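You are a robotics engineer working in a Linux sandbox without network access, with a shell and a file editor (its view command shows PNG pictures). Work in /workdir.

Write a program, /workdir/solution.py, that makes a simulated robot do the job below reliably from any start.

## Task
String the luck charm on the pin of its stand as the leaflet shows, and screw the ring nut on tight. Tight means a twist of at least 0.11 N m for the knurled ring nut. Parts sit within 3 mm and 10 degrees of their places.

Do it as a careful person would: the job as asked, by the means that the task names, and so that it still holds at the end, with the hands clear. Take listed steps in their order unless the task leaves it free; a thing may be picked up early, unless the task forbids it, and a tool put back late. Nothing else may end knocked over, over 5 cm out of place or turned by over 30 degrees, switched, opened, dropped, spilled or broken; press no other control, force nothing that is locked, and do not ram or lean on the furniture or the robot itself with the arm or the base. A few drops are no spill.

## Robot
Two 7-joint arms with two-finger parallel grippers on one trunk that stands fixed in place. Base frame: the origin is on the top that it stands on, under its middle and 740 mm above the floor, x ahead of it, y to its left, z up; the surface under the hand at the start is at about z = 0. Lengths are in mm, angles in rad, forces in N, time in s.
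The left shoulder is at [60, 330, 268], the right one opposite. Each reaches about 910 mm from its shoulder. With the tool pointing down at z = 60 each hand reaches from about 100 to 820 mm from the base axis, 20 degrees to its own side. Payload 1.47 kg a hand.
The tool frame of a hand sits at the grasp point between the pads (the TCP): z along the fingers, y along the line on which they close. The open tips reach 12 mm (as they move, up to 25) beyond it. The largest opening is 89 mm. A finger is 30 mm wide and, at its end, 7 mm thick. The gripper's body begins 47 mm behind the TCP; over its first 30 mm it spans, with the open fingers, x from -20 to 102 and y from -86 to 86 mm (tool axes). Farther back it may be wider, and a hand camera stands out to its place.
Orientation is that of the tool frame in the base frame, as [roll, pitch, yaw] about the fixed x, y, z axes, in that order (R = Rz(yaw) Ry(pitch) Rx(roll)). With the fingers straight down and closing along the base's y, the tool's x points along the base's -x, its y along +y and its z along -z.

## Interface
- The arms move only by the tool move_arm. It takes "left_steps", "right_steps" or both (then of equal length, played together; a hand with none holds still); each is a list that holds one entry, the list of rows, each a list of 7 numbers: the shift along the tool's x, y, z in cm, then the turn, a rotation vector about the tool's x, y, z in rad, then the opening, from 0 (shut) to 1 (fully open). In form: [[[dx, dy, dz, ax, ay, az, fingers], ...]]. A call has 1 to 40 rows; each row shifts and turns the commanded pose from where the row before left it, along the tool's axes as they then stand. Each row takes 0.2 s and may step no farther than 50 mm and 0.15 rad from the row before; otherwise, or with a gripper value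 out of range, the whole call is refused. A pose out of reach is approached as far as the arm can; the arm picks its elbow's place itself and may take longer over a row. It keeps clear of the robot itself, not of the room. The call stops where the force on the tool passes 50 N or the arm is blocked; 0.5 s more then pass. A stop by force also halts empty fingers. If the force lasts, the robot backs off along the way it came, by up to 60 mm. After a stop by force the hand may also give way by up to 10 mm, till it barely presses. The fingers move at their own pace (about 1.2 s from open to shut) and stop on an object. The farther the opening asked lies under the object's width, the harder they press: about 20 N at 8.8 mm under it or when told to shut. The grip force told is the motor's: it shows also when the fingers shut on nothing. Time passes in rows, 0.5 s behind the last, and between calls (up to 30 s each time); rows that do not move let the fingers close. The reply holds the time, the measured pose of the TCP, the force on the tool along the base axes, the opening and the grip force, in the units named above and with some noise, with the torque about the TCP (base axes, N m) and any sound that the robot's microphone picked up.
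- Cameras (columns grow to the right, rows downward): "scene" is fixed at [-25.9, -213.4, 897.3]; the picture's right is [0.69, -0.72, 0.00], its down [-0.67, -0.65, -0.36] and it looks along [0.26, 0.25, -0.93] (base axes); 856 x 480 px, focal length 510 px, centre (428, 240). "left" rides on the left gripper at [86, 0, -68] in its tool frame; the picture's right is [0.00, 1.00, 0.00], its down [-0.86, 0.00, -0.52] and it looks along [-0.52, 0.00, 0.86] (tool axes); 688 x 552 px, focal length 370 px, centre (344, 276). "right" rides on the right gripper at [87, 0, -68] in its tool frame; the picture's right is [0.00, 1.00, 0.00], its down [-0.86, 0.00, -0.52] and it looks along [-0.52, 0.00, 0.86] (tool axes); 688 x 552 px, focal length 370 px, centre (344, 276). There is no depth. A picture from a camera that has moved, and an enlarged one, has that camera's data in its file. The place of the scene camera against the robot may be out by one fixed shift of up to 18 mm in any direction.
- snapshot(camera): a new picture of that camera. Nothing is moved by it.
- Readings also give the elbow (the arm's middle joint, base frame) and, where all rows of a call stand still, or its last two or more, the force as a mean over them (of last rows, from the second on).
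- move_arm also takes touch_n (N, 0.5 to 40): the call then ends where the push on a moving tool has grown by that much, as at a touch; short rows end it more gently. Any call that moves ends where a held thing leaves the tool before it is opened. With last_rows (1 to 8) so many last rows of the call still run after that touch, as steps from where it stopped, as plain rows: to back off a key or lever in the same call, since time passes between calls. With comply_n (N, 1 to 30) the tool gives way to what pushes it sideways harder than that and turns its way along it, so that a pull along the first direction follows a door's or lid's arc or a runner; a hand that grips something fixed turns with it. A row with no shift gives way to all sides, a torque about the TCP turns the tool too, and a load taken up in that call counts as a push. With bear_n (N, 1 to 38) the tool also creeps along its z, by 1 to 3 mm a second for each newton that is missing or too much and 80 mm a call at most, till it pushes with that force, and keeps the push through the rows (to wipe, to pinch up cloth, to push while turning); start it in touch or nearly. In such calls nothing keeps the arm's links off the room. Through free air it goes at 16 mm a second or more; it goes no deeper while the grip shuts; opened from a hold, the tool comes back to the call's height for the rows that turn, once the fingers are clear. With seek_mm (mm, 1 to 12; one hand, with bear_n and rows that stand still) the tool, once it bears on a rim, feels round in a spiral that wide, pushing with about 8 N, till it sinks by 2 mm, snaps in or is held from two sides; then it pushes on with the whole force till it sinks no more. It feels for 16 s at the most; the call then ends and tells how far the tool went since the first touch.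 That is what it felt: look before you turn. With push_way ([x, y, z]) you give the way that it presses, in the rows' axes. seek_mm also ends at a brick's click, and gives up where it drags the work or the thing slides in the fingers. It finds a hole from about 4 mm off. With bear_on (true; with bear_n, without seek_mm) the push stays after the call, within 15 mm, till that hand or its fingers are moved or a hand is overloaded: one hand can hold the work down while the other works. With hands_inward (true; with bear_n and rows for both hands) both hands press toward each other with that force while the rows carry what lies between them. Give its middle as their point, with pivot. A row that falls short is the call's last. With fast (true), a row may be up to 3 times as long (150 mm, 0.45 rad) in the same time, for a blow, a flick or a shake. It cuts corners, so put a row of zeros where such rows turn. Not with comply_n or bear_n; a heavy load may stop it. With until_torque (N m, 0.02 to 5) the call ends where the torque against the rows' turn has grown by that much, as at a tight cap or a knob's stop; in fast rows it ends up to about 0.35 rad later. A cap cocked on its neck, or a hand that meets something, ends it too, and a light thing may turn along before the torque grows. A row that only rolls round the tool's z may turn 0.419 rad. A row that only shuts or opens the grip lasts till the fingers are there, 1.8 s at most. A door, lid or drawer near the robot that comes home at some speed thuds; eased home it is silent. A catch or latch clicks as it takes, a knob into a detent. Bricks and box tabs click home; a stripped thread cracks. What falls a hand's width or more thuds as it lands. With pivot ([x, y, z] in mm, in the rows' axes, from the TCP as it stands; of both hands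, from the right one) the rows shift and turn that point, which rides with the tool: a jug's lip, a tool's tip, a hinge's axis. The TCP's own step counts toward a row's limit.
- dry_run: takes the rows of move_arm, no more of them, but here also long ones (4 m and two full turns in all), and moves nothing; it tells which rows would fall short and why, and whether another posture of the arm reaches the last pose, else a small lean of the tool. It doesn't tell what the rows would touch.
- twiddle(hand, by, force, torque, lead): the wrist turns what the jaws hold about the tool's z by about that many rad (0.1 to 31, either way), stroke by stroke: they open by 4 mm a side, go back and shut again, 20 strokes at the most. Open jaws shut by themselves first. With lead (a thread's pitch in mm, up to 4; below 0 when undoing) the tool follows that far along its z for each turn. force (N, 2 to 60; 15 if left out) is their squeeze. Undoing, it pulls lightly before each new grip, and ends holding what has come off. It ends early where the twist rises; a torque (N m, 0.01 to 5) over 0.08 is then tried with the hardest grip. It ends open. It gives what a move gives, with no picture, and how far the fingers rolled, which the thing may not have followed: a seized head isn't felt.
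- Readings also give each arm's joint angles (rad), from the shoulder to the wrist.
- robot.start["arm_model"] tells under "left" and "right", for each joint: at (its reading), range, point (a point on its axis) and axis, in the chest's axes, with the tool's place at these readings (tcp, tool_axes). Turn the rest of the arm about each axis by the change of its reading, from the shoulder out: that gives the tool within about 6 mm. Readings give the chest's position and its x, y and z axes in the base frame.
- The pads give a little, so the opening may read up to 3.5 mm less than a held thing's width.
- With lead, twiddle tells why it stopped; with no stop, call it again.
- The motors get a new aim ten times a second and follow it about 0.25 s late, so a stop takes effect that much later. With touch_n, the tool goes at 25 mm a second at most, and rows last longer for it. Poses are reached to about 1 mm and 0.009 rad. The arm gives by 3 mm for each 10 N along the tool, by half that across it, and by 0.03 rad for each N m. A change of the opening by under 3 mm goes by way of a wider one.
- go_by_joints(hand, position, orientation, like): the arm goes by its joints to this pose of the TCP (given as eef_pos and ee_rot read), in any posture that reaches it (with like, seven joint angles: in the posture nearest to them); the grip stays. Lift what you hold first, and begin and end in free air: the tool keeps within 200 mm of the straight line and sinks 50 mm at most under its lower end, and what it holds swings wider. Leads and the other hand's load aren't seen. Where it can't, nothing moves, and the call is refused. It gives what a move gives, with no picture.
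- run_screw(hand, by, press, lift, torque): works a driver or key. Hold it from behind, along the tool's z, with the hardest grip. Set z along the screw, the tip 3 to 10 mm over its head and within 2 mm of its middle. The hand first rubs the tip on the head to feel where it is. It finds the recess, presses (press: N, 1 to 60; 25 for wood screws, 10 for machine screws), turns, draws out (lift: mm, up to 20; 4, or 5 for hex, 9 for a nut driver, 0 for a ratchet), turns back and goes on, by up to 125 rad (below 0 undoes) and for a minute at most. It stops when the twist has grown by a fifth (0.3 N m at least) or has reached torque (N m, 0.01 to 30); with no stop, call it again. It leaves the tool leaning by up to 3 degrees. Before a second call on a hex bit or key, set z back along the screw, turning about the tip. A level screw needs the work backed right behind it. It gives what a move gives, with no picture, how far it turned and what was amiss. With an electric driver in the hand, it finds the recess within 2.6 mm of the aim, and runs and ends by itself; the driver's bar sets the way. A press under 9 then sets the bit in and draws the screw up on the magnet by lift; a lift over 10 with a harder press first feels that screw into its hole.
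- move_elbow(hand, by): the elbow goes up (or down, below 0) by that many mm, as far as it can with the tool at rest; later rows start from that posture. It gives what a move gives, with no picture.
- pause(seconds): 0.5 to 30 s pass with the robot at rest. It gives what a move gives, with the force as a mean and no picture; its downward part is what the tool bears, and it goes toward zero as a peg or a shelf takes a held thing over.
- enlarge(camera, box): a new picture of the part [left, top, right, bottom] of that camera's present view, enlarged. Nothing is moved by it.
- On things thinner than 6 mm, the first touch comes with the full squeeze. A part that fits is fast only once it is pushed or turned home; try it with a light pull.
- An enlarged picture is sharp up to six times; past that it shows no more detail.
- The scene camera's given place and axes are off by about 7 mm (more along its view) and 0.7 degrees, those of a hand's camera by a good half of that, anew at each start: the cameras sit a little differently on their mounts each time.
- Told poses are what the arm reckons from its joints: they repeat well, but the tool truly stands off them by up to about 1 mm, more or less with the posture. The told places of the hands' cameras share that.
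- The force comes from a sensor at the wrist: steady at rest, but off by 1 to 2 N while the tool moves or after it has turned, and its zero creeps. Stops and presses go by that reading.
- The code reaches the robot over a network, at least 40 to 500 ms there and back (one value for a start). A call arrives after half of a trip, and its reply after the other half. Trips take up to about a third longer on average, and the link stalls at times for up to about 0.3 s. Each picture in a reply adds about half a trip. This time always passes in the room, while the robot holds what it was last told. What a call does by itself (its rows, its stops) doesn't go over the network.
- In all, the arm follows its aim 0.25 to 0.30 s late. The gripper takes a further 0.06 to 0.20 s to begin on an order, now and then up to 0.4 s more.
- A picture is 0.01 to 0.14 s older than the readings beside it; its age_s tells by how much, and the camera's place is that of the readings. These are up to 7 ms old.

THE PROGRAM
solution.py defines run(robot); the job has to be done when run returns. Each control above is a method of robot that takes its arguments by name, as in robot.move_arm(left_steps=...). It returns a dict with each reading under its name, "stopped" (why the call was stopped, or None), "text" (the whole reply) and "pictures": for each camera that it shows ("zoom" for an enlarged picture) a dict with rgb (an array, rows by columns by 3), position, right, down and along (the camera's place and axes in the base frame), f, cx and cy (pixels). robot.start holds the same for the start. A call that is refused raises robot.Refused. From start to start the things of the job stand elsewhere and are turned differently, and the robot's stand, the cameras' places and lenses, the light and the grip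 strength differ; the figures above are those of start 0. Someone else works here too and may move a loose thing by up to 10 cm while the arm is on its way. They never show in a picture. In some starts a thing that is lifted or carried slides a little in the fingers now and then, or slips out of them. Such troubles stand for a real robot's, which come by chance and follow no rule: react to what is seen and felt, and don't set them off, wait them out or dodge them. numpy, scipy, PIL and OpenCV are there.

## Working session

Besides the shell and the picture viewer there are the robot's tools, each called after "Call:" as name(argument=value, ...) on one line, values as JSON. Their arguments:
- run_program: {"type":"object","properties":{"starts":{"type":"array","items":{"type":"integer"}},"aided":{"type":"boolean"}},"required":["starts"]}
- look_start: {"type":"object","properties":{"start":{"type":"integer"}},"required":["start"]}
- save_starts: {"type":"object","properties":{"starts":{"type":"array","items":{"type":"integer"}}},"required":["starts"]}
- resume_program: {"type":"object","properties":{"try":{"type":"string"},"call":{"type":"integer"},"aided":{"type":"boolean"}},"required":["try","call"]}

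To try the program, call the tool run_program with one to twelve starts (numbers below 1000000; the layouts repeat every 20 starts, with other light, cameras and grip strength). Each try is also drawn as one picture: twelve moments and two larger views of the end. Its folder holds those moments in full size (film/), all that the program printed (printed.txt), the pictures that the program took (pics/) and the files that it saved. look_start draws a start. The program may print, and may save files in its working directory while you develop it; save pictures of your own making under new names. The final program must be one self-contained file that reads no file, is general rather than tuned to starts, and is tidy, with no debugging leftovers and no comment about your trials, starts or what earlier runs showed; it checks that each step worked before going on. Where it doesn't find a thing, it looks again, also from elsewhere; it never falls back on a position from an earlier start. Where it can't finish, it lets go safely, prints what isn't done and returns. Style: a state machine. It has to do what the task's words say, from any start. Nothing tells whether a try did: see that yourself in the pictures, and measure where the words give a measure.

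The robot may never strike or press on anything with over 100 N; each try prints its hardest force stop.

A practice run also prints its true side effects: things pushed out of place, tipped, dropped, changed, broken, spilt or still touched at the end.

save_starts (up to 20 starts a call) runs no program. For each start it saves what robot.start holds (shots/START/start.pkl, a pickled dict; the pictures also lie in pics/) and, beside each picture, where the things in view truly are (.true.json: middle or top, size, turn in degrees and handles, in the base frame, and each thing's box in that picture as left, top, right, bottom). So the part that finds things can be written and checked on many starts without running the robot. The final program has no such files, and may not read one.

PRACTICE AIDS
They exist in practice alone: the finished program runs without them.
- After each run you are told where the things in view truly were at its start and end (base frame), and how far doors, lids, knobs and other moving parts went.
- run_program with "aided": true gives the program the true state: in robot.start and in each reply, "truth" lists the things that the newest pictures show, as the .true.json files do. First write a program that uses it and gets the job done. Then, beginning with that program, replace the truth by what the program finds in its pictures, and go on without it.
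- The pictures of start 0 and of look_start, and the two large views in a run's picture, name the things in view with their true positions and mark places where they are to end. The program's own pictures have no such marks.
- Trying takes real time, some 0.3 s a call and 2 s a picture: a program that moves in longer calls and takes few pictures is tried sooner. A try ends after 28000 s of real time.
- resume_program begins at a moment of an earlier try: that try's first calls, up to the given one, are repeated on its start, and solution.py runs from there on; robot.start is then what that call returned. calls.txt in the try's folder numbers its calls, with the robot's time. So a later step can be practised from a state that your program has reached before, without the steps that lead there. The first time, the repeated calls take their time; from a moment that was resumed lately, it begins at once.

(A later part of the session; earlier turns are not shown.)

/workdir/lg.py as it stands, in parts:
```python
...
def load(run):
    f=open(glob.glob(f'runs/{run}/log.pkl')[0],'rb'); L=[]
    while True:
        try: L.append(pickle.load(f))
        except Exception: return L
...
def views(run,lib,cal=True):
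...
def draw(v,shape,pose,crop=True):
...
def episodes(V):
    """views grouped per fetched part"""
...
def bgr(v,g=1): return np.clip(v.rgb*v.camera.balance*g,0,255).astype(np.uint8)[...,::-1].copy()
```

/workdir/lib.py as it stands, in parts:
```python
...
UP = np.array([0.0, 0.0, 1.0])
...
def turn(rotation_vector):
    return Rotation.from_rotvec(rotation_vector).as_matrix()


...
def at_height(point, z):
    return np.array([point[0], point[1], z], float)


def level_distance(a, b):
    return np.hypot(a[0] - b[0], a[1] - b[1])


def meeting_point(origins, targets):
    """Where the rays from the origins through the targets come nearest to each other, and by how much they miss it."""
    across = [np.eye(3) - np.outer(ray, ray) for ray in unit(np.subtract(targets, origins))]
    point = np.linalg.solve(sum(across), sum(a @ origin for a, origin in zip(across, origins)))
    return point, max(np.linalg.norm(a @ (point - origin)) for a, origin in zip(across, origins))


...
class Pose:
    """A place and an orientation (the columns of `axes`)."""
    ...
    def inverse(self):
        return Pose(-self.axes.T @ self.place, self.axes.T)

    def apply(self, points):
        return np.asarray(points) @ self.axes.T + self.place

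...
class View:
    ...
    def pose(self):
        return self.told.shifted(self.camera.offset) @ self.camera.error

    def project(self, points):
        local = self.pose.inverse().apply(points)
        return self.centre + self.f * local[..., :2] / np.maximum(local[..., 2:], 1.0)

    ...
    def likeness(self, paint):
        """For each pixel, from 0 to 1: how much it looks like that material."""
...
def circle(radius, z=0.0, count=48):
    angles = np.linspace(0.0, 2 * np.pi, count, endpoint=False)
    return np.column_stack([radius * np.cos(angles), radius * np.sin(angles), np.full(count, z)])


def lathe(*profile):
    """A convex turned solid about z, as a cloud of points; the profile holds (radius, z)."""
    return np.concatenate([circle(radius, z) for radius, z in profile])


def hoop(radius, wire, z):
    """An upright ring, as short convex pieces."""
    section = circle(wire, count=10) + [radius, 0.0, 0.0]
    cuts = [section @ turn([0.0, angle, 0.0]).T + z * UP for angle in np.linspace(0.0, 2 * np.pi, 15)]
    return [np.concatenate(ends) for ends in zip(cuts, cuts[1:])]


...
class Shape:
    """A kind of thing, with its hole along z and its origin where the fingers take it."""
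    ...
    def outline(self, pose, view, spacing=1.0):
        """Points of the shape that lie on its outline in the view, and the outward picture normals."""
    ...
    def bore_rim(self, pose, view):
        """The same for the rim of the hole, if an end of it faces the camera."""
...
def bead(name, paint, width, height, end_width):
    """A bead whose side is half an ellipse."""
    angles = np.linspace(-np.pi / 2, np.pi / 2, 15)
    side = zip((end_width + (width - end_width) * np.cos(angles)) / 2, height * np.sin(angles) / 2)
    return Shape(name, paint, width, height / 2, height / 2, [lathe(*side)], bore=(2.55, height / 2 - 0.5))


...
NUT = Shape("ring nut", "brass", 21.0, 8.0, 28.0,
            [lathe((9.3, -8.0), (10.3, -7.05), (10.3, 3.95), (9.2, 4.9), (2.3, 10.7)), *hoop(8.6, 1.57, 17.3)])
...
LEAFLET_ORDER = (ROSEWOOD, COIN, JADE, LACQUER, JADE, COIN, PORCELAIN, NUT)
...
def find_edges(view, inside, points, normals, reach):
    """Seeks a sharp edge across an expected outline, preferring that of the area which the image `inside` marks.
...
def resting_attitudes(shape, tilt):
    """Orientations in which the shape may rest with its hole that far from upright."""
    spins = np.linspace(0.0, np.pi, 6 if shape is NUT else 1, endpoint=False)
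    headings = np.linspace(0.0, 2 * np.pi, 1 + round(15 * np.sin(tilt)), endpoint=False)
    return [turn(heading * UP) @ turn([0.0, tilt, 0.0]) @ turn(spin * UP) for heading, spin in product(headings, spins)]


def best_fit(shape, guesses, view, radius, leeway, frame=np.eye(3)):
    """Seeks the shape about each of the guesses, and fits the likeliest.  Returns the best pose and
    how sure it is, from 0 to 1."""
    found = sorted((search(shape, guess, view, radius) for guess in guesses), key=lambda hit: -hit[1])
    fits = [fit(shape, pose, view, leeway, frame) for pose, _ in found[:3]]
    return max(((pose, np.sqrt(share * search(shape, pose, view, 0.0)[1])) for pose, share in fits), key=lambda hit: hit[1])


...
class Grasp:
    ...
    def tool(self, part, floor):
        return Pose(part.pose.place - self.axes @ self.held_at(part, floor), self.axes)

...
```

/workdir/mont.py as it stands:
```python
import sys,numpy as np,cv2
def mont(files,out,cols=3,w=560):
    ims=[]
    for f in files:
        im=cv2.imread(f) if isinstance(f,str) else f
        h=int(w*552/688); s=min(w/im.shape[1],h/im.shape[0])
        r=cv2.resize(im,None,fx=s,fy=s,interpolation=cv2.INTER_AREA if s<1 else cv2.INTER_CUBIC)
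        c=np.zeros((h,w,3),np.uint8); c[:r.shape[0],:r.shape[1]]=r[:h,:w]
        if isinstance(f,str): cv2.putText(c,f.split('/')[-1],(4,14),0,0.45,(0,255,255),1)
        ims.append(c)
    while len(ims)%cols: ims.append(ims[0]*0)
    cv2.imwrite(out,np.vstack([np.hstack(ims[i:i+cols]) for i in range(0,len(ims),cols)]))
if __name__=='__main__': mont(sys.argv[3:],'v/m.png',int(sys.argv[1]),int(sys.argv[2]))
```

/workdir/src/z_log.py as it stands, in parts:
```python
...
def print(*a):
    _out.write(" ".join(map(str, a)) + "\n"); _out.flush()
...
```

```bash
cd /workdir && for s in 12 15 7; do echo == $s; grep -E "^expected|^held|STATE PICK" runs/009_start$s/out.txt | awk '/STATE/{print; n=0; next} {n++; if(n<=3) print}' | cut -c1-100; done; python -c "
import json
for t in json.load(open('shots/12/pics/000_scene.true.json')) if 1 else []: print(t if not isinstance(t,dict) else {k:v for k,v in t.items() if k!='box'})
" | cut -c1-200
```

```text
== 12
STATE PICK rosewood bead
expected [ 0.2   0.29 17.  ] [ 0.  0. -1.]
held [ 0.42 -0.4  15.79] [-0.03 -0.06 -1.  ] 0.56
held [ 0.92 -0.29 15.42] [-0.02 -0.12 -0.99] 0.67
STATE PICK brass coin
expected [ 0.79 -0.47 19.2 ] [-0.01  0.   -1.  ]
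held [ 0.31  0.54 18.88] [ 0.   -0.01 -1.  ] 0.88
held [ 0.61  0.41 18.64] [-0.   -0.01 -1.  ] 0.88
STATE PICK jade disc
expected [-0.21 -0.85 16.  ] [-0. -0. -1.]
held [-0.59  0.44 15.84] [ 0.   -0.01 -1.  ] 0.78
held [-0.65  0.44 15.65] [ 0.   -0.01 -1.  ] 0.85
STATE PICK lacquer bead
expected [-0.16  0.23 16.1 ] [ 0.01 -0.   -1.  ]
held [ 0.27 -0.4  15.04] [ 0.  0. -1.] 0.74
held [ 0.53 -0.47 15.05] [-0. -0. -1.] 0.74
STATE PICK jade disc
expected [-1.02  0.01 16.2 ] [ 0. -0. -1.]
held [-1.02  0.86 16.29] [ 0.01 -0.01 -1.  ] 0.8
held [-1.26  0.52 15.94] [ 0.01 -0.01 -1.  ] 0.83
STATE PICK brass coin
expected [ 0.04 -0.38 19.  ] [-0. -0. -1.]
held [ 0.23  1.08 18.54] [ 0.01 -0.01 -1.  ] 0.88
held [ 0.45  0.46 18.65] [ 0.   -0.01 -1.  ] 0.87
STATE PICK porcelain bead
expected [-8.38 -0.28 18.89] [ 0.   -0.01 -1.  ]
held [-6.84 -0.2  15.1 ] [-0.04 -0.02 -1.  ] 0.76
held [-6.99 -0.01 13.51] [-0.17 -0.06 -0.98] 0.75
STATE PICK ring nut
expected [-0.05 -0.26 19.1 ] [-0.  0. -1.]
held [ 3.89  0.84 15.02] [ 0.  0. -1.] 0.84
held [ 4.09  0.51 14.96] [ 0.01  0.   -1.  ] 0.81
== 15
STATE PICK rosewood bead
expected [ 0.05  0.24 17.7 ] [-0. -0. -1.]
held [-0.95 -1.09 19.46] [-0.   -0.01 -1.  ] 0.59
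held [-0.45 -1.28 19.16] [-0.   -0.01 -1.  ] 0.6
STATE PICK brass coin
expected [ 0.34 -0.48 19.2 ] [-0.  0. -1.]
held [ 0.09 -0.34 19.26] [ 0.01 -0.   -1.  ] 0.91
held [ 0.56 -0.3  19.1 ] [-0. -0. -1.] 0.91
STATE PICK jade disc
expected [ 0.06  0.25 15.8 ] [ 0.    0.01 -1.  ]
held [-0.19 -0.45 16.13] [ 0.01  0.01 -1.  ] 0.74
held [-0.28 -0.33 16.15] [ 0.01  0.01 -1.  ] 0.79
STATE PICK lacquer bead
expected [-0.01  0.59 16.17] [ 0.09 -0.   -1.  ]
held [-0.24 -1.28 18.03] [ 0.09 -0.02 -1.  ] 0.74
held [ 0.21 -1.14 17.4 ] [ 0.09 -0.01 -1.  ] 0.7
STATE PICK jade disc
expected [ 0.05 -0.62 15.8 ] [ 0.  0. -1.]
held [-0.69 -0.59 16.3 ] [ 0.01 -0.   -1.  ] 0.75
held [-0.52 -0.44 16.03] [ 0.01 -0.01 -1.  ] 0.8
STATE PICK brass coin
expected [ 0.26 -0.29 18.7 ] [-0. -0. -1.]
held [-0.19 -0.55 18.69] [ 0.   -0.01 -1.  ] 0.88
held [ 0.02 -0.31 18.5 ] [ 0.   -0.01 -1.  ] 0.86
STATE PICK porcelain bead
expected [-0.28  0.02 18.5 ] [ 0.  0. -1.]
held [ 0.14 -1.24 18.91] [ 0.03 -0.   -1.  ] 0.77
held [-0.08 -1.49 19.11] [ 0.02 -0.01 -1.  ] 0.64
STATE PICK ring nut
expected [-0.15  0.28 20.22] [-0.1   0.   -0.99]
held [ 3.47 -0.23 16.88] [-0.11  0.   -0.99] 0.78
held [ 3.42 -0.39 16.68] [-0.1  -0.   -0.99] 0.75
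== 7
STATE PICK rosewood bead
expected [-8.41 -0.44 24.32] [-0.3  -0.   -0.95]
held [-10.13  -0.13  26.58] [-0.3  -0.02 -0.95] 0.41
held [-9.49 -0.42 28.39] [-0.33  0.02 -0.94] 0.46
STATE PICK brass coin
expected [-3.75 -0.07 20.03] [ 0.39 -0.   -0.92]
held [-4.61  0.06 21.51] [ 0.39  0.   -0.92] 0.87
held [-5.69 -0.32 20.73] [ 0.4  -0.   -0.92] 0.86
STATE PICK jade disc
expected [-0.4  -0.13 16.03] [-0.1  -0.   -0.99]
held [-2.21 -0.   18.5 ] [-0.1  0.  -1. ] 0.77
held [-2.14 -0.27 18.18] [-0.1   0.01 -1.  ] 0.8
STATE PICK lacquer bead
expected [ 0.02  0.28 15.8 ] [-0. -0. -1.]
held [-0.51  0.68 16.69] [-0.02  0.   -1.  ] 0.74
time_s
things
```

```bash
cd /workdir && cat > t_scale.py <<'E'
import lib,sys
from lg import *
from lib import *
lib.DEBUG=lambda *a:0
SH={s.name:s for s in LEAFLET_ORDER}
for run in sys.argv[1:]:
    L,A,V=views(run,lib)
    for e in episodes(V):
        if 'SIDE' not in e: continue
        sh=SH[e['name']]; vs=e['SIDE']+[e['APPROACH'][-1]]+e['PICK'][:1]
        T=[t for v in vs for t in (v.truth or []) if sh.name.split()[0] in t['name'] and sh.name.split()[1] in t['name']]
        c=vs[2].tool.place
        t=min(T,key=lambda t:np.hypot(*(np.array(t.get('middle',t.get('top')))-c)[:2]))
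        p=np.array(t.get('middle',t.get('top')),float)
        if sh is NUT: p[2]-=10
        P=[best_fit(sh,[Pose(p,a) for a in resting_attitudes(sh,0)],v,6,(3,3,3,.001,.001,.3)) for v in vs]
        m,miss=meeting_point([v.pose.place for v in vs[:2]],[q[0].place for q in P[:2]])
        print(run,vs[0].hand[0],sh.name,'tri-truth',m-p,round(miss,2),'scale',np.round([100*(np.linalg.norm(m-v.pose.place)/np.linalg.norm(q[0].place-v.pose.place)-1) for v,q in zip(vs,P)],1),np.round([q[1] for q in P],2))
E
python t_scale.py 009_start12 009_start15 009_start7
```

```text
Traceback (most recent call last):
  File "/workdir/t_scale.py", line 13, in <module>
    t=min(T,key=lambda t:np.hypot(*(np.array(t.get('middle',t.get('top')))-c)[:2]))
  File "/workdir/t_scale.py", line 13, in <lambda>
    t=min(T,key=lambda t:np.hypot(*(np.array(t.get('middle',t.get('top')))-c)[:2]))
                                    ~~~~~~~~~~~~~~~~~~~~~~~~~~~~~~~~~~~~~~^~
TypeError: unsupported operand type(s) for -: 'NoneType' and 'float'
```

```bash
cd /workdir && python -c "
import json
for t in json.load(open('shots/12/pics/000_scene.true.json'))['things']: print(t)
" | cut -c1-250; cat tr.py
```

```text
{'name': 'stringing stand', 'centre': [296.0, -56.0, 106.0], 'size': [135.0, 135.0, 212.0], 'yaw': -95.0, 'tilt': 0, 'foot_top_z': [0.0, 212.0], 'box': [418, 197, 509, 302]}
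{'name': 'rosewood bead', 'centre': [266.0, 142.0, 9.0], 'size': [24.0, 24.0, 18.0], 'yaw': -92.0, 'tilt': 0, 'foot_top_z': [0.0, 18.0], 'box': [326, 276, 342, 292]}
{'name': 'large brass coin', 'centre': [335.0, -200.0, 19.0], 'size': [36.0, 36.0, 2.0], 'yaw': -90.0, 'tilt': 0, 'foot_top_z': [18.0, 21.0], 'box': [543, 215, 567, 237]}
{'name': 'jade disc', 'centre': [405.0, -200.0, 23.0], 'size': [39.0, 39.0, 9.0], 'yaw': -90.0, 'tilt': 0, 'foot_top_z': [18.0, 27.0], 'box': [537, 172, 562, 196]}
{'name': 'lacquer bead', 'centre': [410.0, 274.0, 13.0], 'size': [26.0, 26.0, 26.0], 'yaw': -74.0, 'tilt': 0, 'foot_top_z': [0.0, 26.0], 'box': [240, 191, 258, 209]}
{'name': 'jade disc', 'centre': [405.0, -275.0, 23.0], 'size': [39.0, 39.0, 9.0], 'yaw': -90.0, 'tilt': 0, 'foot_top_z': [18.0, 27.0], 'box': [584, 170, 610, 194]}
{'name': 'large brass coin', 'centre': [335.0, -275.0, 19.0], 'size': [36.0, 36.0, 2.0], 'yaw': -90.0, 'tilt': 0, 'foot_top_z': [18.0, 21.0], 'box': [591, 213, 615, 235]}
{'name': 'porcelain bead', 'centre': [258.0, 59.0, 9.0], 'size': [22.0, 22.0, 17.0], 'yaw': -85.0, 'tilt': 0, 'foot_top_z': [0.0, 17.0], 'box': [382, 278, 397, 294]}
{'name': 'knurled ring nut', 'centre': [356.0, -397.0, 19.0], 'size': [22.0, 22.0, 38.0], 'yaw': 20.0, 'tilt': 0, 'foot_top_z': [0.0, 38.0], 'box': [668, 199, 685, 218]}
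{'name': 'amber bead', 'centre': [405.0, 70.0, 18.0], 'size': [24.0, 24.0, 20.0], 'yaw': -90.0, 'tilt': 0, 'foot_top_z': [8.0, 28.0], 'box': [370, 186, 386, 203]}
{'name': 'luck charm leaflet', 'centre': [566.0, -48.0, 133.0], 'size': [420.0, 193.0, 265.0], 'yaw': -87.0, 'tilt': 0, 'foot_top_z': [0.0, 265.0], 'box': [306, 0, 596, 170]}
{'name': 'bead board', 'centre': [370.0, 135.0, 4.0], 'size': [200.0, 140.0, 8.0], 'yaw': -90.0, 'tilt': 0, 'foot_top_z': [0.0, 8.0], 'box': [273, 176, 404, 267]}
{'name': 'onyx bead', 'centre': [335.0, 200.0, 17.0], 'size': [22.0, 22.0, 17.0], 'yaw': -90.0, 'tilt': 0, 'foot_top_z': [8.0, 25.0], 'box': [287, 234, 302, 249]}
{'name': 'coin board', 'centre': [370.0, -265.0, 11.0], 'size': [200.0, 140.0, 22.0], 'yaw': -90.0, 'tilt': 0, 'foot_top_z': [0.0, 22.0], 'box': [523, 163, 662, 252]}
import json,pickle
def truth(s):
    out={}
    for c in ['scene','left','right']:
        for t in json.load(open(f'shots/{s}/pics/000_{c}.true.json'))['things']:
            out[(t['name'],tuple(t['centre']))]=t
    return list(out.values())
def start(s): return pickle.load(open(f'shots/{s}/start.pkl','rb'))
```

```bash
cd /workdir && sed -i "s/t.get('middle',t.get('top'))/t['centre']/g; s/p\[2\]-=10/p[2]-=11/" t_scale.py && python t_scale.py 009_start12 009_start15 009_start7
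```

```text
009_start12 l rosewood bead tri-truth [0.1  0.04 0.87] 0.15 scale [ 0.2 -0.3 -0.3  0.3] [0.73 0.75 0.72 0.67]
009_start12 r brass coin tri-truth [1.85 0.08 1.05] 0.01 scale [-0.2 -0.2 -0.3 -0.3] [0.93 0.96 0.78 0.91]
009_start12 r jade disc tri-truth [2.18 0.2  0.68] 0.02 scale [-0.7 -0.6 -0.7 -1. ] [0.78 0.8  0.85 0.83]
009_start12 l lacquer bead tri-truth [ 0.52 -0.2   0.67] 0.0 scale [0.5 0.6 0.5 0.9] [0.69 0.7  0.73 0.71]
009_start12 r jade disc tri-truth [ 1.27 -0.3   0.63] 0.01 scale [-0.7 -0.6 -0.7 -0.7] [0.81 0.79 0.84 0.84]
009_start12 r brass coin tri-truth [1.48 0.27 1.32] 0.04 scale [-0.4 -0.4 -0.5 -0.6] [0.93 0.93 0.8  0.92]
009_start12 l porcelain bead tri-truth [-0.75 -0.77  0.54] 0.14 scale [1.  1.1 0.9 0.2] [0.8  0.81 0.75 0.75]
009_start12 r ring nut tri-truth [ 2.11 -0.56  0.76] 0.1 scale [3.4 3.5 2.7 3.8] [0.7  0.74 0.66 0.69]
009_start15 l rosewood bead tri-truth [ 0.55 -1.11 -1.69] 0.24 scale [0.3 0.4 0.5 0.7] [0.77 0.74 0.71 0.65]
009_start15 r brass coin tri-truth [0.21 0.   1.22] 0.18 scale [-0.6 -0.4 -0.7 -0.7] [0.94 0.89 0.79 0.91]
009_start15 r jade disc tri-truth [-0.27  0.13  0.3 ] 0.0 scale [-0.8 -0.8 -0.9 -1. ] [0.72 0.75 0.71 0.82]
009_start15 l lacquer bead tri-truth [ 0.21 -1.58 -1.82] 0.09 scale [1.  0.9 1.1 1.1] [0.72 0.76 0.74 0.73]
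009_start15 r jade disc tri-truth [-0.24 -0.31 -0.3 ] 0.12 scale [-0.4 -0.3 -0.4 -0.7] [0.77 0.76 0.78 0.81]
009_start15 r brass coin tri-truth [-0.07  0.03  1.17] 0.08 scale [-0.6 -0.4 -0.8 -0.9] [0.91 0.9  0.79 0.88]
009_start15 l porcelain bead tri-truth [ 1.6  -0.46 -2.41] 0.0 scale [1.5 1.5 1.1 1.1] [0.74 0.73 0.7  0.74]
009_start15 r ring nut tri-truth [0.11 0.75 1.04] 0.02 scale [2.7 3.  1.6 3.6] [0.66 0.74 0.68 0.65]
009_start7 r jade disc tri-truth [-0.11  0.   -1.83] 0.13 scale [-0.4 -0.6 -0.5 -0.6] [0.8  0.83 0.8  0.72]
```

```bash
cd /workdir && cat > t_nut.py <<'E'
import lib,sys,pickle
from lg import *
from lib import *
from mont import mont
lib.DEBUG=lambda *a:0
ims=[]
for run in ('009_start12','009_start15'):
    L,A,V=views(run,lib)
    e=episodes(V)[-1]
    print({k:len(v) for k,v in e.items()})
    vs=[e['SIDE'][0],e['PICK'][1],e['THREAD'][-1]]
    ims+=[bgr(v,1.2) for v in vs]
mont(ims,'v/m.png',3,620)
E
python t_nut.py; cat t_opt.py | head -50
```

```text
{'name': 8, 'APPROACH': 2, 'SIDE': 2, 'PICK': 2, 'CARRY': 2, 'THREAD': 3, 'TIGHTEN': 1}
{'name': 8, 'APPROACH': 2, 'SIDE': 2, 'PICK': 2, 'CARRY': 2, 'THREAD': 3, 'TIGHTEN': 1}
from lg import *
import lib
from lib import *
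from mont import mont
SH={s.name:s for s in LEAFLET_ORDER}
D={}
def near(v,name):
    key={'brass coin':'large brass coin','ring nut':'knurled ring nut'}.get(name,name)
    t=min((t for t in v.truth if t['name']==key),key=lambda t:level_distance(t['centre'],v.tool.place))
    return Pose(at_height(t['centre'],t['foot_top_z'][0]+SH[name].foot),turn(np.radians(t['yaw'])*UP))
for r in ('008_start2','008_start12'):
    L,A,V=views(r,lib)
    for e in episodes(V):
        if 'PICK' in e: D.setdefault(e['name'],[]).extend((v,near(v,e['name'])) for v in (e['APPROACH'][1],e['PICK'][0]))
L,A,V=views('006*',lib)
D['ring nut']=[(v,near(v,'ring nut')) for v in V if v.tag=='knurled ring nut' and v.kind=='enlarge']
D['ring nut']=[D['ring nut'][i] for i in (1,2,4,5)]
def nut(p): return Shape('n','brass',22,8,30,[lathe((p[0],-8),(11,-7),(11,p[1]),(p[2],p[1]+1),(p[3],12)),*hoop(p[4],p[5],p[6])])
M={'rosewood bead':(lambda p:bead('r','rosewood',24,18,p[0],2,p[1:]),[13,2.5,.9]),'lacquer bead':(lambda p:bead('r','lacquer',25.6,26,p[0],2,p[1:]),[13,2.5,.9]),'porcelain bead':(lambda p:bead('r','porcelain',22,17,p[0],2,p[1:]),[13,2.5,.9]),
 'jade disc':(lambda p:Shape('j','jade',39,4.5,4.5,[lathe((19.5,-p[0]),(19.5,p[0]))],bore=p[1:]),[4.5,3,4.5]),'brass coin':(lambda p:Shape('j','brass',36,1.2,1.2,[lathe((18,-p[0]),(18,p[0]))]),[1.2]),
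 'ring nut':(nut,[10.4,5.5,10,5,8.4,1.8,20])}
ims=[]
for n,(mk,p) in M.items():
    p=np.array(p,float); P=[search(mk(p),g,v,6)[0] for v,g in D[n]]
    for it,reach in enumerate((1.5,1,.8,.6,.5,.4)):
        sh=mk(p); out=[fit(sh,g,[v],(9,9,9,.002,.002,.3),reaches=(reach,reach)) for (v,_),g in zip(D[n],P)]; P=[o[0] for o in out]
        # edge planes stay, shape and places move
        E=[]
        for (v,_),g in zip(D[n],P):
            for kind,inside,mark in ((0,v.likeness(sh.paint),sh.outline(g,v,.7)),(1,v.darkness,sh.bore_rim(g,v))):
                if mark is None: continue
                pl,ok=find_edges(v,inside,*mark,reach); pts=mark[0][ok]; pl=pl[ok]
                pl=pl*np.sign(((v.project(pts+pl*.1)-v.project(pts))*mark[1][ok]).sum(1))[:,None]
                loc=g.inverse().apply(pts); which=np.argmin([abs((s@(pl@g.axes).T).max(0)-(loc*(pl@g.axes)).sum(1))+(np.linalg.norm(loc-s.mean(0),axis=1)>np.linalg.norm(s-s.mean(0),axis=1).max()+.1) for s in sh.solids],0)
                E.append((P.index(g) if 0 else [id(x) for x in P].index(id(g)),v,g,kind,pl,which))
        def res(x):
            s=mk(x[:len(p)]); R=[]
            for i,v,g,kind,pl,which in E:
                d=x[len(p)+3*i:][:3]; nl=pl@g.axes
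                sup=(circle(*s.bore)@nl.T).max(0) if kind else np.array([(so@nl.T).max(0) for so in s.solids])[which,np.arange(len(pl))]
                R.append(sup+pl@(g.place+d-v.pose.place))
            return np.concatenate(R+[.05*(x[:len(p)]-p)])
        f=least_squares(res,np.r_[p,np.zeros(3*len(P))],loss='cauchy',f_scale=reach/4); P=[g.shifted(f.x[len(p)+3*i:][:3]) for i,g in enumerate(P)]; p=f.x[:len(p)]
    print(n,p,'med',np.median(abs(f.fun)).round(3),[(g.place-t.place).round(1).tolist() for g,(_,t) in zip(P,D[n])],[round(o[1],2) for o in out])
    for i in ((1,) if n!='ring nut' else (1,2,3)): ims.append((255*(draw(D[n][i][0],mk(p),P[i])/255)**0.7).astype(np.uint8))
mont(ims,'v/m.png',4,480)
```

View /workdir/v/m.png

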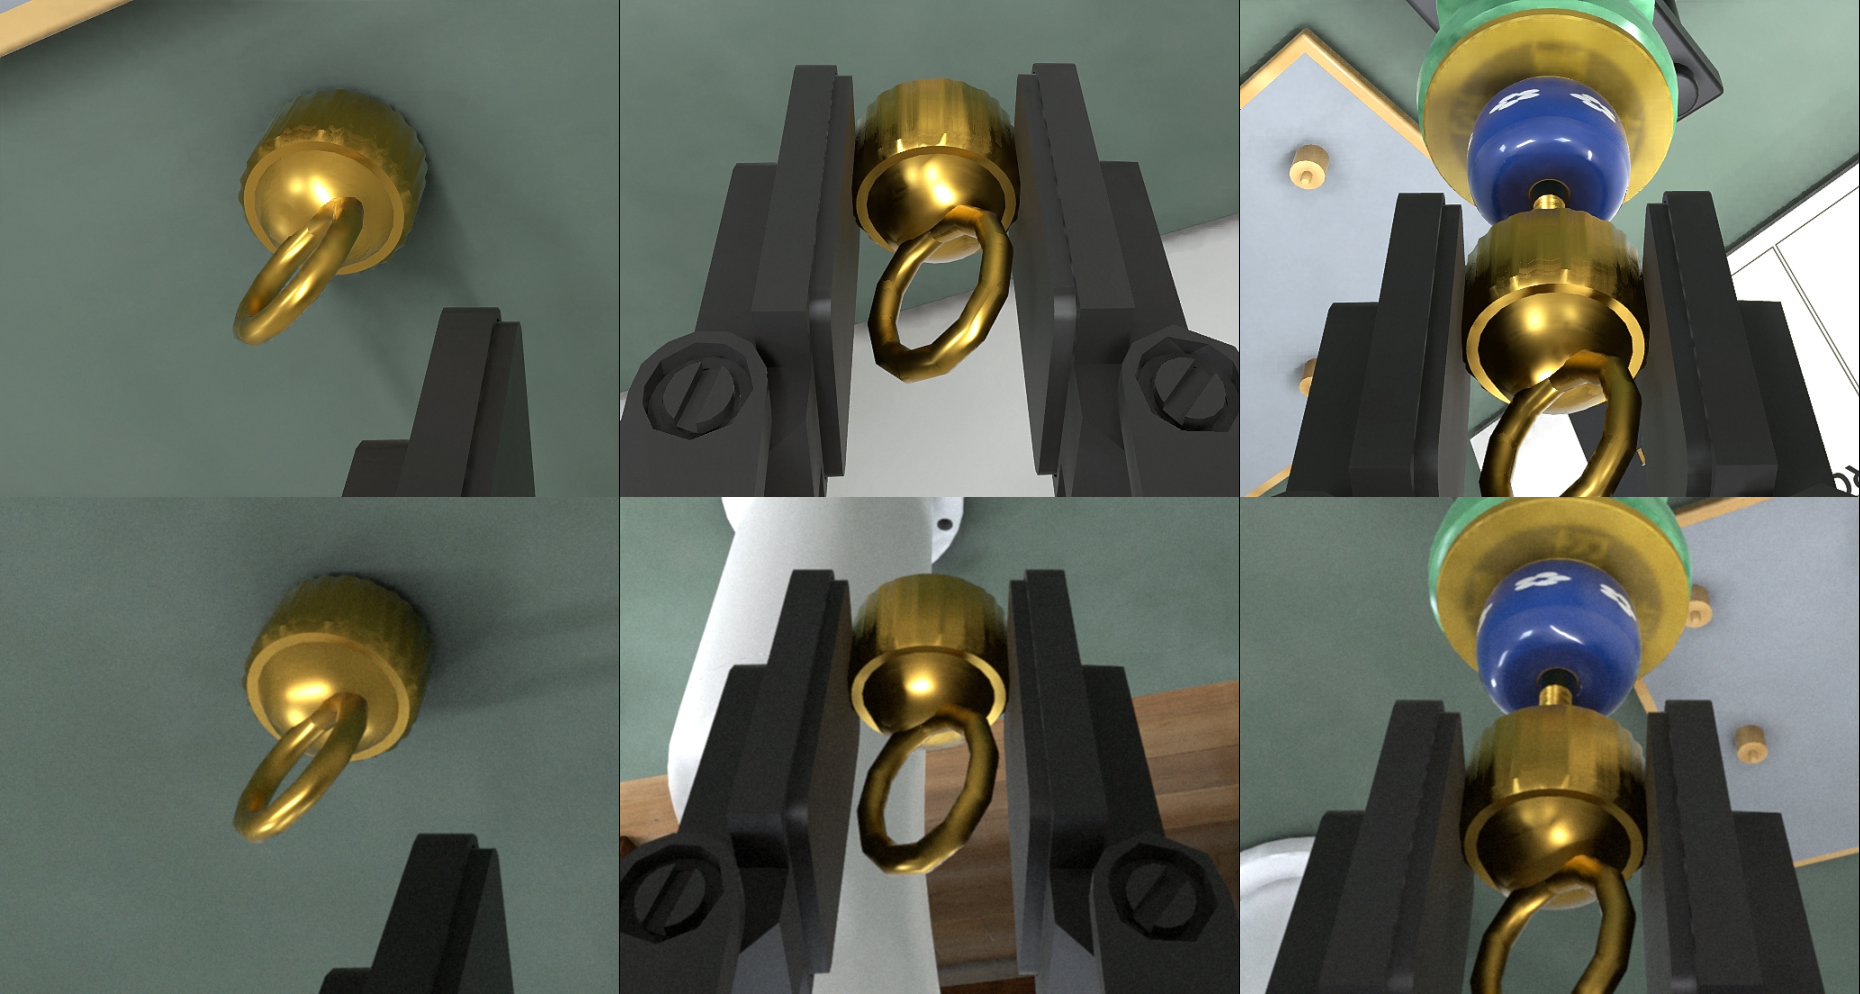

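```bash
cd /workdir && cat > t_opt2.py <<'E'
from lg import *
import lib,sys
from lib import *
from mont import mont
lib.DEBUG=lambda *a:0
SH={s.name:s for s in LEAFLET_ORDER}
D={}
def near(v,name):
    key={'brass coin':'large brass coin','ring nut':'knurled ring nut'}.get(name,name)
    t=min((t for t in v.truth if t['name']==key),key=lambda t:level_distance(t['centre'],v.tool.place))
    return Pose(at_height(t['centre'],t['foot_top_z'][0]+SH[name].foot),turn(np.radians(t['yaw'])*UP))
for r in ('009_start12','009_start15'):
    L,A,V=views(r,lib)
    for e in episodes(V):
        if 'SIDE' in e: D.setdefault(e['name'],[]).append(([e['APPROACH'][1],e['PICK'][0]]+e['SIDE'],near(e['PICK'][0],e['name']),e['PICK'][1:2]+e['THREAD'][:1]))
def nut(p): return Shape('n','brass',22,8,30,[lathe((p[0]-1,-8),(p[0],-7),(p[0],p[1]),(p[2],p[1]+1),(p[3],p[7])),*hoop(p[4],p[5],p[6])])
M={'rosewood bead':(lambda p:bead('r','rosewood',*p),[24,18,14.6]),'lacquer bead':(lambda p:bead('r','lacquer',*p),[25.6,26,14.5]),'porcelain bead':(lambda p:bead('r','porcelain',*p),[22,17,13.3]),
 'jade disc':(lambda p:Shape('j','jade',39,4.5,4.5,[lathe((p[1],-p[0]),(p[1],p[0]))]),[3.5,19.15]),'brass coin':(lambda p:Shape('j','brass',36,1.2,1.2,[lathe((p[1],-p[0]),(p[1],p[0]))]),[1.05,18]),
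 'ring nut':(nut,[10.7,4.3,9.6,2.4,8.9,1.63,18.2,11.3])}
ims=[]
for n,(mk,p) in M.items():
    p=np.array(p,float); P=[best_fit(mk(p),[Pose(g.place,a) for a in resting_attitudes(SH[n],0)],vs[1],6,(3,3,3,.001,.001,.3))[0] for vs,g,_ in D[n]]
    for it,reach in enumerate((1.5,1,.8,.6,.5,.4,.4)):
        sh=mk(p); E=[]
        for i,((vs,_,_),g) in enumerate(zip(D[n],P)):
          for v in vs:
            for kind,inside,mark in ((0,v.likeness(sh.paint),sh.outline(g,v,.7)),(1,v.darkness,sh.bore_rim(g,v))):
                if mark is None: continue
                pl,ok=find_edges(v,inside,*mark,reach); pts=mark[0][ok]; pl=pl[ok]
                pl=pl*np.sign(((v.project(pts+pl*.1)-v.project(pts))*mark[1][ok]).sum(1))[:,None]
                loc=g.inverse().apply(pts); which=np.argmin([abs((s@(pl@g.axes).T).max(0)-(loc*(pl@g.axes)).sum(1))+(np.linalg.norm(loc-s.mean(0),axis=1)>np.linalg.norm(s-s.mean(0),axis=1).max()+.1) for s in sh.solids],0)
                E.append((i,v,g,kind,pl,which))
        def res(x):
            s=mk(x[:len(p)]); R=[]
            for i,v,g,kind,pl,which in E:
                d=x[len(p)+4*i:][:4]; nl=pl@turn(d[3]*UP/10)@g.axes
                sup=(circle(*s.bore)@nl.T).max(0) if kind else np.array([(so@nl.T).max(0) for so in s.solids])[which,np.arange(len(pl))]
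                R.append(sup+pl@(g.place+d[:3]-v.pose.place))
            return np.concatenate(R+[.05*(x[:len(p)]-p),.01*x[len(p):]])
        f=least_squares(res,np.r_[p,np.zeros(4*len(P))],loss='cauchy',f_scale=reach/4); X=f.x[len(p):].reshape(-1,4); P=[Pose(g.place+d[:3],turn(d[3]*UP/10)@g.axes) for d,g in zip(X,P)]; p=f.x[:len(p)]
    print(n,p,'med',np.median(abs(f.fun)).round(3))
    for (vs,t,hs),g in zip(D[n],P):
        ex=vs[1].tool.inverse()@g
        H=[best_fit(mk(p),[v.tool@ex],v,6,(3,3,3,.05,.1,.3),v.tool.axes) for v in [vs[1]]+hs]
        print('   ',g.place-t.place,'exp',ex.place,'held',*[((v.tool.inverse()@h).place-ex.place) for v,(h,s) in zip([vs[1]]+hs,H)],np.round([s for h,s in H],2))
        ims.append(draw(hs[0],mk(p),H[1][0]))
mont(ims,'v/m.png',4,460)
E
python t_opt2.py
```

```text
rosewood bead [23.98 17.89 15.05] med 0.091
    [-0.01  0.15  0.56] exp [ 0.41  0.25 16.45] held [ 0.26  0.06 -0.23] [-0.29 -0.64 -0.37] [-0.02 -0.62 -0.65] [0.68 0.59 0.7 ]
    [ 0.79 -1.07 -2.15] exp [-1.31  0.22 19.75] held [ 0.69 -0.31 -0.63] [-0.02 -1.31  0.1 ] [ 0.47 -1.16 -0.84] [0.68 0.59 0.59]
lacquer bead [25.83 26.22 14.53] med 0.102
    [ 0.51 -0.25  0.66] exp [ 0.19 -0.13 15.35] held [ 0.09 -0.03 -0.12] [-0.5  -0.26  0.26] [-0.59 -0.23  0.16] [0.71 0.74 0.76]
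    [ 0.22 -1.56 -1.88] exp [-1.17  0.58 17.95] held [ 0.46 -0.1  -0.05] [ 0.13 -1.83  0.89] [ 0.55 -1.9   0.2 ] [0.75 0.74 0.71]
porcelain bead [21.96 16.86 14.55] med 0.078
    [-0.81 -0.72  1.21] exp [-7.47 -0.44 17.78] held [-1.07 -0.08  0.8 ] [-0.72  0.26 -1.45] [-0.91  0.03 -3.13] [0.78 0.75 0.73]
    [ 1.62 -0.49 -1.82] exp [-1.23  0.07 20.31] held [-0.44  0.02  0.31] [ 0.04 -1.28 -0.03] [-0.02 -1.28  0.21] [0.79 0.77 0.6 ]
jade disc [ 3.36 19.03] med 0.066
    [2.16 0.25 1.1 ] exp [ 0.1  -1.11 14.8 ] held [ 0.08 -0.22  0.17] [-0.02  1.53  0.36] [-0.07  1.81 -0.02] [0.84 0.8  0.85]
    [ 1.26 -0.28  1.01] exp [-0.46  0.1  14.99] held [0.34 0.03 0.13] [0.19 0.74 0.54] [0.26 0.68 0.57] [0.85 0.8  0.82]
    [-0.26  0.17  0.9 ] exp [ 0.53  0.3  14.8 ] held [-0.26 -0.14  0.1 ] [-0.11 -0.72  0.71] [-0.5  -0.33  0.73] [0.81 0.76 0.8 ]
    [-0.36 -0.16  0.58] exp [ 0.43 -0.4  15.12] held [-0.08 -0.05  0.09] [-0.5  -0.17  0.56] [-0.27  0.02  0.32] [0.8  0.76 0.79]
brass coin [ 0.99 17.92] med 0.048
    [1.85 0.14 1.06] exp [ 1.26 -0.42 18.04] held [ 0.11 -0.13 -0.2 ] [-0.39  0.94  0.24] [-0.41  1.   -0.34] [0.92 0.87 0.88]
    [1.43 0.3  1.31] exp [ 0.88 -0.27 17.49] held [-0.11 -0.1   0.06] [-0.11  1.33  0.46] [-0.11  0.85  0.73] [0.94 0.87 0.87]
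    [0.08 0.02 1.14] exp [ 1.07 -0.46 17.86] held [-0.17 -0.15  0.23] [-0.37  0.14  0.75] [0.12 0.24 0.22] [0.9  0.89 0.91]
    [-0.14  0.01  1.02] exp [ 0.83 -0.12 17.58] held [-0.22 -0.3   0.3 ] [-0.62 -0.41  0.69] [-0.46 -0.05  0.49] [0.89 0.88 0.88]
ring nut [10.82  3.72 10.4   2.27  8.94  1.63 18.09 10.96] med 0.081
    [ 2.03 -0.45  0.67] exp [ 0.65 -0.11 18.23] held [ 0.19 -0.06 -0.23] [0.07 1.07 0.26] [0.07 0.77 0.46] [0.7  0.84 0.82]
    [0.09 0.73 0.6 ] exp [ 0.79  0.28 19.42] held [ 0.04 -0.03 -0.08] [-0.25 -0.69  0.75] [-0.52 -0.81  0.81] [0.67 0.78 0.74]
```

View /workdir/v/m.png

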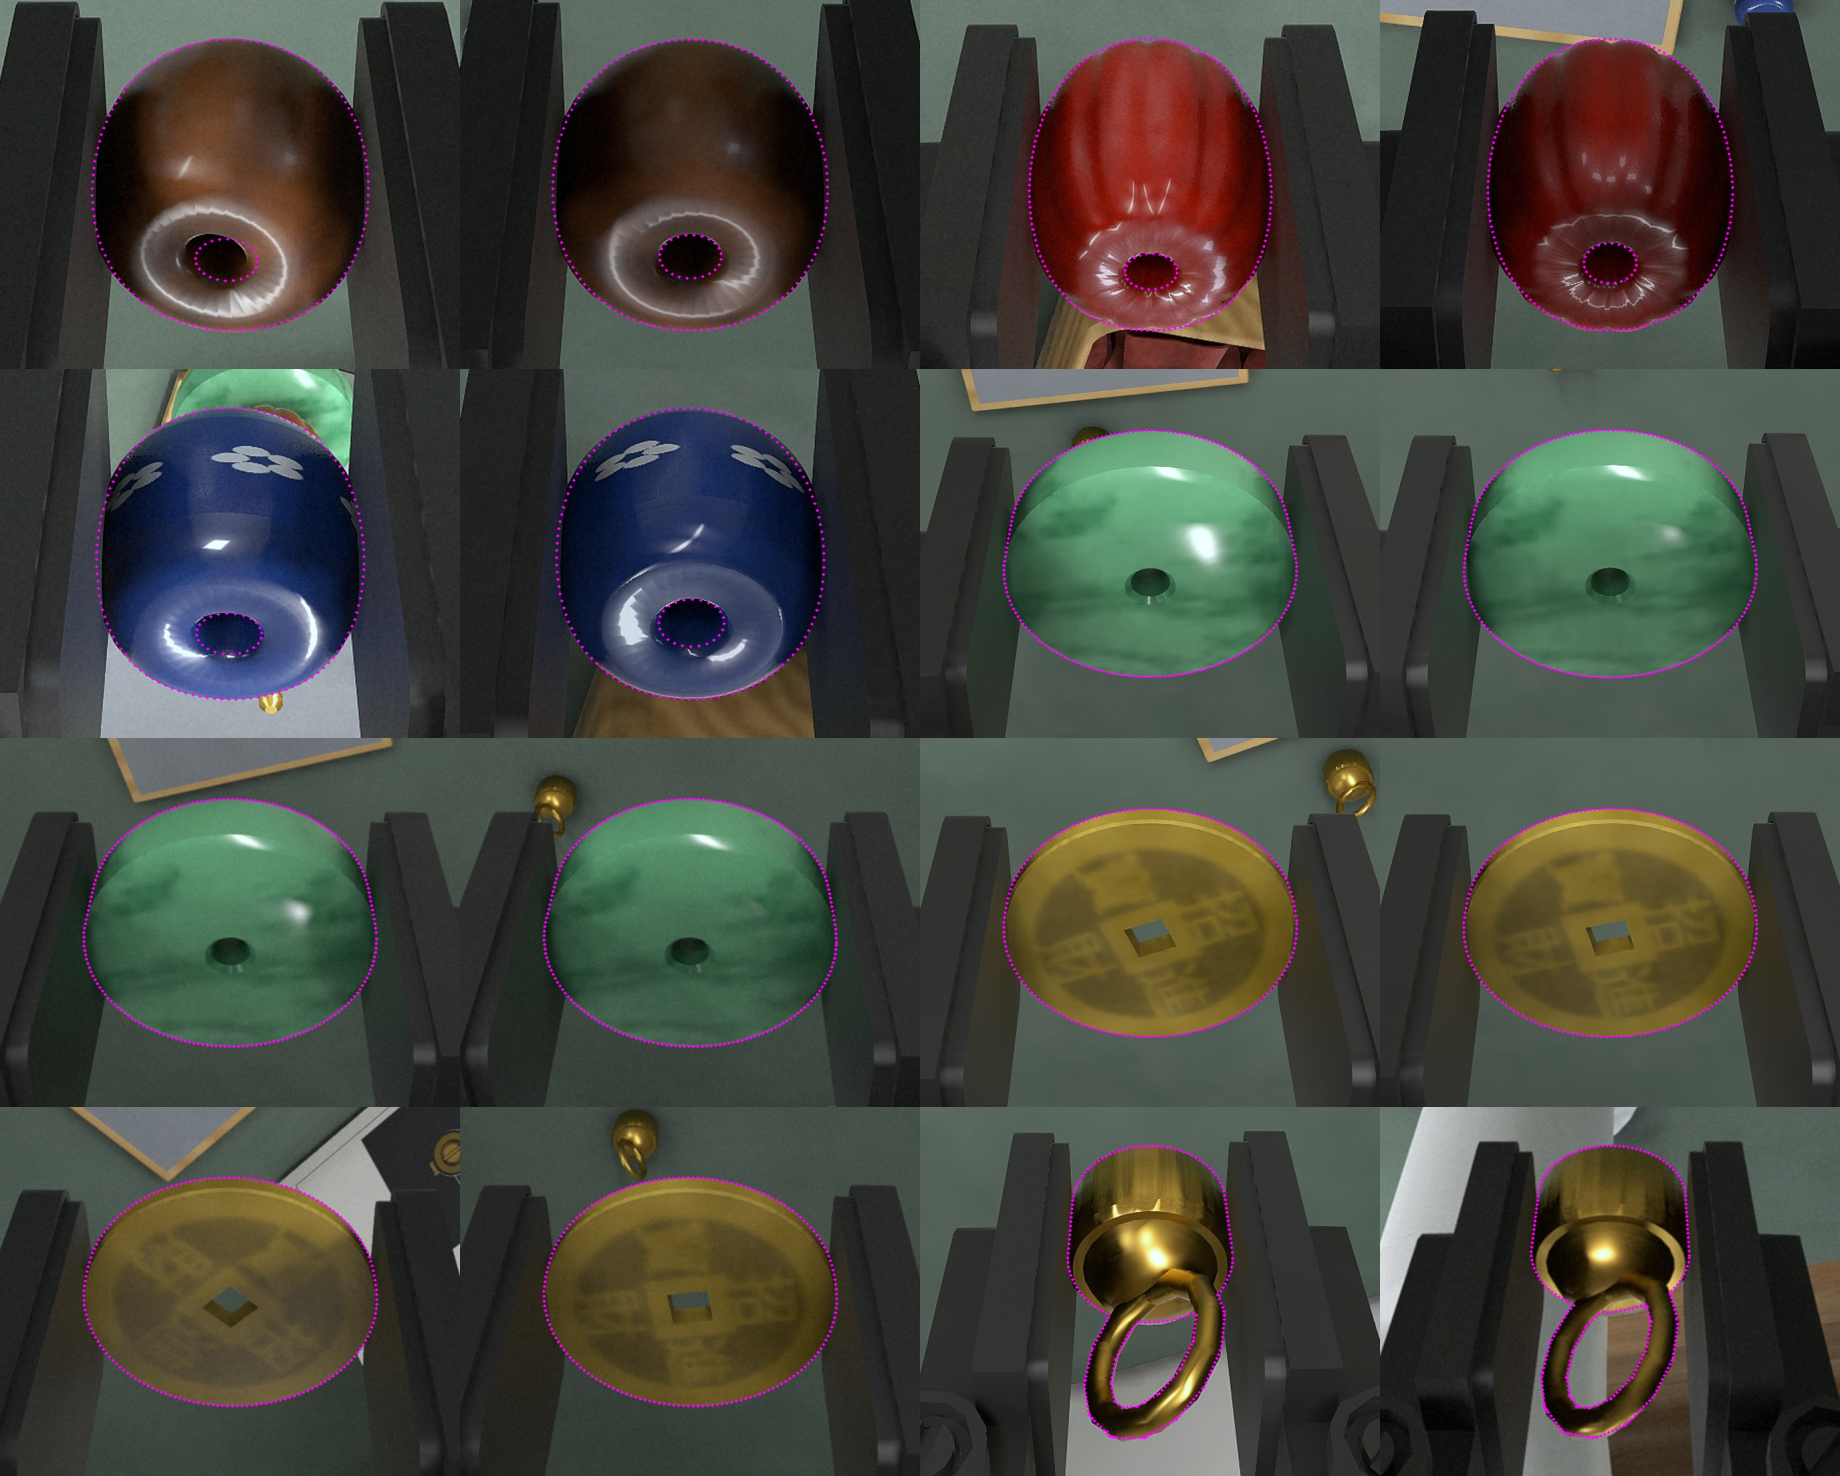

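```bash
cd /workdir && for s in 7 10; do echo == $s; grep -B9 -A1 "refused" runs/009_start$s/out.txt | cut -c1-330; grep -E "^(stand|leaflet)" runs/009_start$s/out.txt; done; python - <<'E'
from lg import *
for s in (7,10):
    L=load(f'009_start{s}'); r=[l[2] for l in L if 'left_eef_pos' in l[2]][-1]
    print({k:np.round(v,2).tolist() for k,v in r.items() if 'pos' in k or 'joint' in k or 'elbow' in k or 'rot' in k})
    print(L[0][2]['arm_model']['left'])
E
```

```text
== 7
brass coin 0.99 [ 186. -326.    0.]
lacquer bead 0.46 [ 184. -132.    0.]
amber bead 0.98 [238.  34.   0.]
porcelain bead 0.7 [316. 248.   0.]
onyx bead 0.87 [170. 164.   0.]
ring nut 0.86 [ 274. -406.    0.]
brightness [238.  34.   0.] [1.58 1.85 2.06 2.3 ]
brightness [ 274. -406.    0.] [0.88 1.03 1.22 1.98]
STATE CARRY lacquer bead
   ! go_by_joints refused it found no way there; nothing moved
Traceback (most recent call last):
--
    reply = self.robot.go_by_joints(hand=self.name, position=goal.place.tolist(), like=joints.tolist(),
                                    orientation=Rotation.from_matrix(goal.axes).as_euler("xyz").tolist())
  File "solution.py", line 1200, in call
    try: r = getattr(s._r, name)(**k)
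             ~~~~~~~~~~~~~~~~~~~^^^^^
           ~~~~~~~~~~~~^^
Refused: it found no way there; nothing moved
stand 0.8 [ 187.21 -125.13    0.  ] -3.0
leaflet 0.57 [ 420.14 -107.07    0.  ] -1.0
stand 0.8 [ 187.21 -125.13    0.  ] -3.0
leaflet 0.63 [ 420.14 -107.07    0.  ] -1.0
stand 0.77 [ 187.21 -125.13    0.  ] -3.0
leaflet 0.58 [ 420.14 -107.07    0.  ] -1.0
== 10
   #29 53s go_by_joints r 0  [299.8, -346.3, 304.7] F [0.0, -2.0, 0.7] T -0.08 w 88.8 0.0 [-0.2 -0.6  0.   2.3  0.2  1.7 -2.6] 
   #30 55s go_by_joints l 0  [168.1, 290.6, 304.6] F [-0.5, 0.1, -0.4] T -0.02 w 88.8 0.1 [ 0.1 -1.2  0.5  2.6 -0.1  1.9  1.9] 
   #31 dry_run  left hand would fall short: row 1, 2, 3, 4, 5, 6, 7, 8, 9, 10, 11 (row 1: the arm would meet the robot's body; short by 25.0 mm and 0.0 rad; no clear posture reaches the last pose from here)
STATE APPROACH rosewood bead
grasp left [168. 296.   9.] 1.7 -0.6 8 3.61
   #32 62s go_by_joints l 0  [168.9, 291.0, 304.5] F [-0.5, 0.0, -0.6] T -0.01 w 88.8 0.1 [ 0.2 -1.1  0.5  2.6 -0.1  1.9 -1.1] 
   #33 dry_run  left hand would fall short: row 1, 2, 3, 4, 5, 6, 7, 8, 9, 10, 11 (row 1: the arm would meet the robot's body; short by 20.0 mm and 0.0 rad; no clear posture reaches the last pose from here)
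STATE APPROACH rosewood bead
grasp left [168. 296.   9.] -2.09 -0.6 -4 4.11
   ! go_by_joints refused it found no way there; nothing moved
Traceback (most recent call last):
--
    reply = self.robot.go_by_joints(hand=self.name, position=goal.place.tolist(), like=joints.tolist(),
                                    orientation=Rotation.from_matrix(goal.axes).as_euler("xyz").tolist())
  File "solution.py", line 1200, in call
    try: r = getattr(s._r, name)(**k)
             ~~~~~~~~~~~~~~~~~~~^^^^^
           ~~~~~~~~~~~~^^
Refused: it found no way there; nothing moved
stand 0.8 [149.55 -16.24   0.  ] 17.0
leaflet 0.68 [415.82 -10.98   0.  ] -1.0
{'left_eef_pos': [300.3, 330.1, 305.0], 'left_ee_rot': [3.14, -0.5, 1.76], 'left_joint angles': [0.2, -0.67, 0.17, 2.43, -0.33, 1.63, 2.1], 'left_elbow': [-80.1, 349.0, 529.9], 'right_eef_pos': [300.0, -329.8, 304.9], 'right_ee_rot': [-3.14, -0.5, -1.76], 'right_joint angles': [0.2, -0.67, 0.17, 2.43, -0.33, 1.63, 2.1], 'right_elbow': [-80.9, -349.9, 529.9], 'chest position': [-0.1, -0.0, 268.0]}
{'at': [0.82973, 0.11711, 0.05829, 1.6722, -0.00803, 1.35088, -2.25078], 'range': [[-3.05433, 3.05433], [-2.02458, 2.05949], [-3.05433, 3.05433], [-0.05236, 3.15905], [-3.05433, 3.05433], [-1.65806, 3.10669], [-3.05433, 3.05433]], 'point': [[60.0, 330.0, 0.0], [60.0, 330.0, 0.0], [83.1, 304.7, 291.0], [116.0, 264.3, 284.9], [337.7, -8.1, 286.4], [337.7, -8.1, 286.4], [385.7, -67.1, 189.5]], 'axis': [[0.0, 0.0, -1.0], [0.7377, 0.6751, 0.0], [-0.0789, 0.0862, -0.9931], [0.7755, 0.6313, -0.0068], [-0.6151, 0.7581, 0.2166], [0.7767, 0.6299, 0.0011], [-0.0018, 0.0006, 1.0]], 'slides': [False, False, False, False, False, False, False], 'tcp': [386.0, -67.2, 39.7], 'tool_axes': [[-1.0, -0.0015, -0.0018], [-0.0015, 1.0, -0.0006], [0.0018, -0.0006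, -1.0]]}
{'left_eef_pos': [168.9, 291.0, 304.5], 'left_ee_rot': [3.14, 0.6, -1.44], 'left_joint angles': [0.17, -1.08, 0.5, 2.56, -0.09, 1.91, -1.1], 'left_elbow': [-178.1, 345.0, 447.1], 'right_eef_pos': [299.8, -346.3, 304.7], 'right_ee_rot': [3.14, -0.3, 2.37], 'right_joint angles': [-0.24, -0.61, 0.01, 2.34, 0.16, 1.67, -2.61], 'right_elbow': [-61.1, -298.9, 537.9], 'chest position': [0.0, 0.1, 267.7]}
{'at': [0.56723, -0.17314, 0.12217, 1.96664, 0.02147, 1.34582, -2.45865], 'range': [[-3.05433, 3.05433], [-2.02458, 2.05949], [-3.05433, 3.05433], [-0.05236, 3.15905], [-3.05433, 3.05433], [-1.65806, 3.10669], [-3.05433, 3.05433]], 'point': [[60.0, 330.0, 0.0], [60.0, 330.0, 0.0], [17.4, 357.1, 288.7], [57.3, 324.1, 297.6], [328.7, 101.3, 297.1], [328.7, 101.3, 297.1], [387.7, 53.3, 200.2]], 'axis': [[0.0, 0.0, -1.0], [0.5374, 0.8434, 0.0], [0.1452, -0.0925, -0.9851], [0.6345, 0.7726, 0.021], [-0.7564, 0.6152, 0.2222], [0.631, 0.7758, 0.0], [-0.0008, 0.0007, 1.0]], 'slides': [False, False, False, False, False, False, False], 'tcp': [387.8, 53.2, 50.4], 'tool_axes': [[-1.0, -0.0001, -0.0008], [-0.0001, 1.0, -0.0007], [0.0008, -0.0007, -1.0]]}
```

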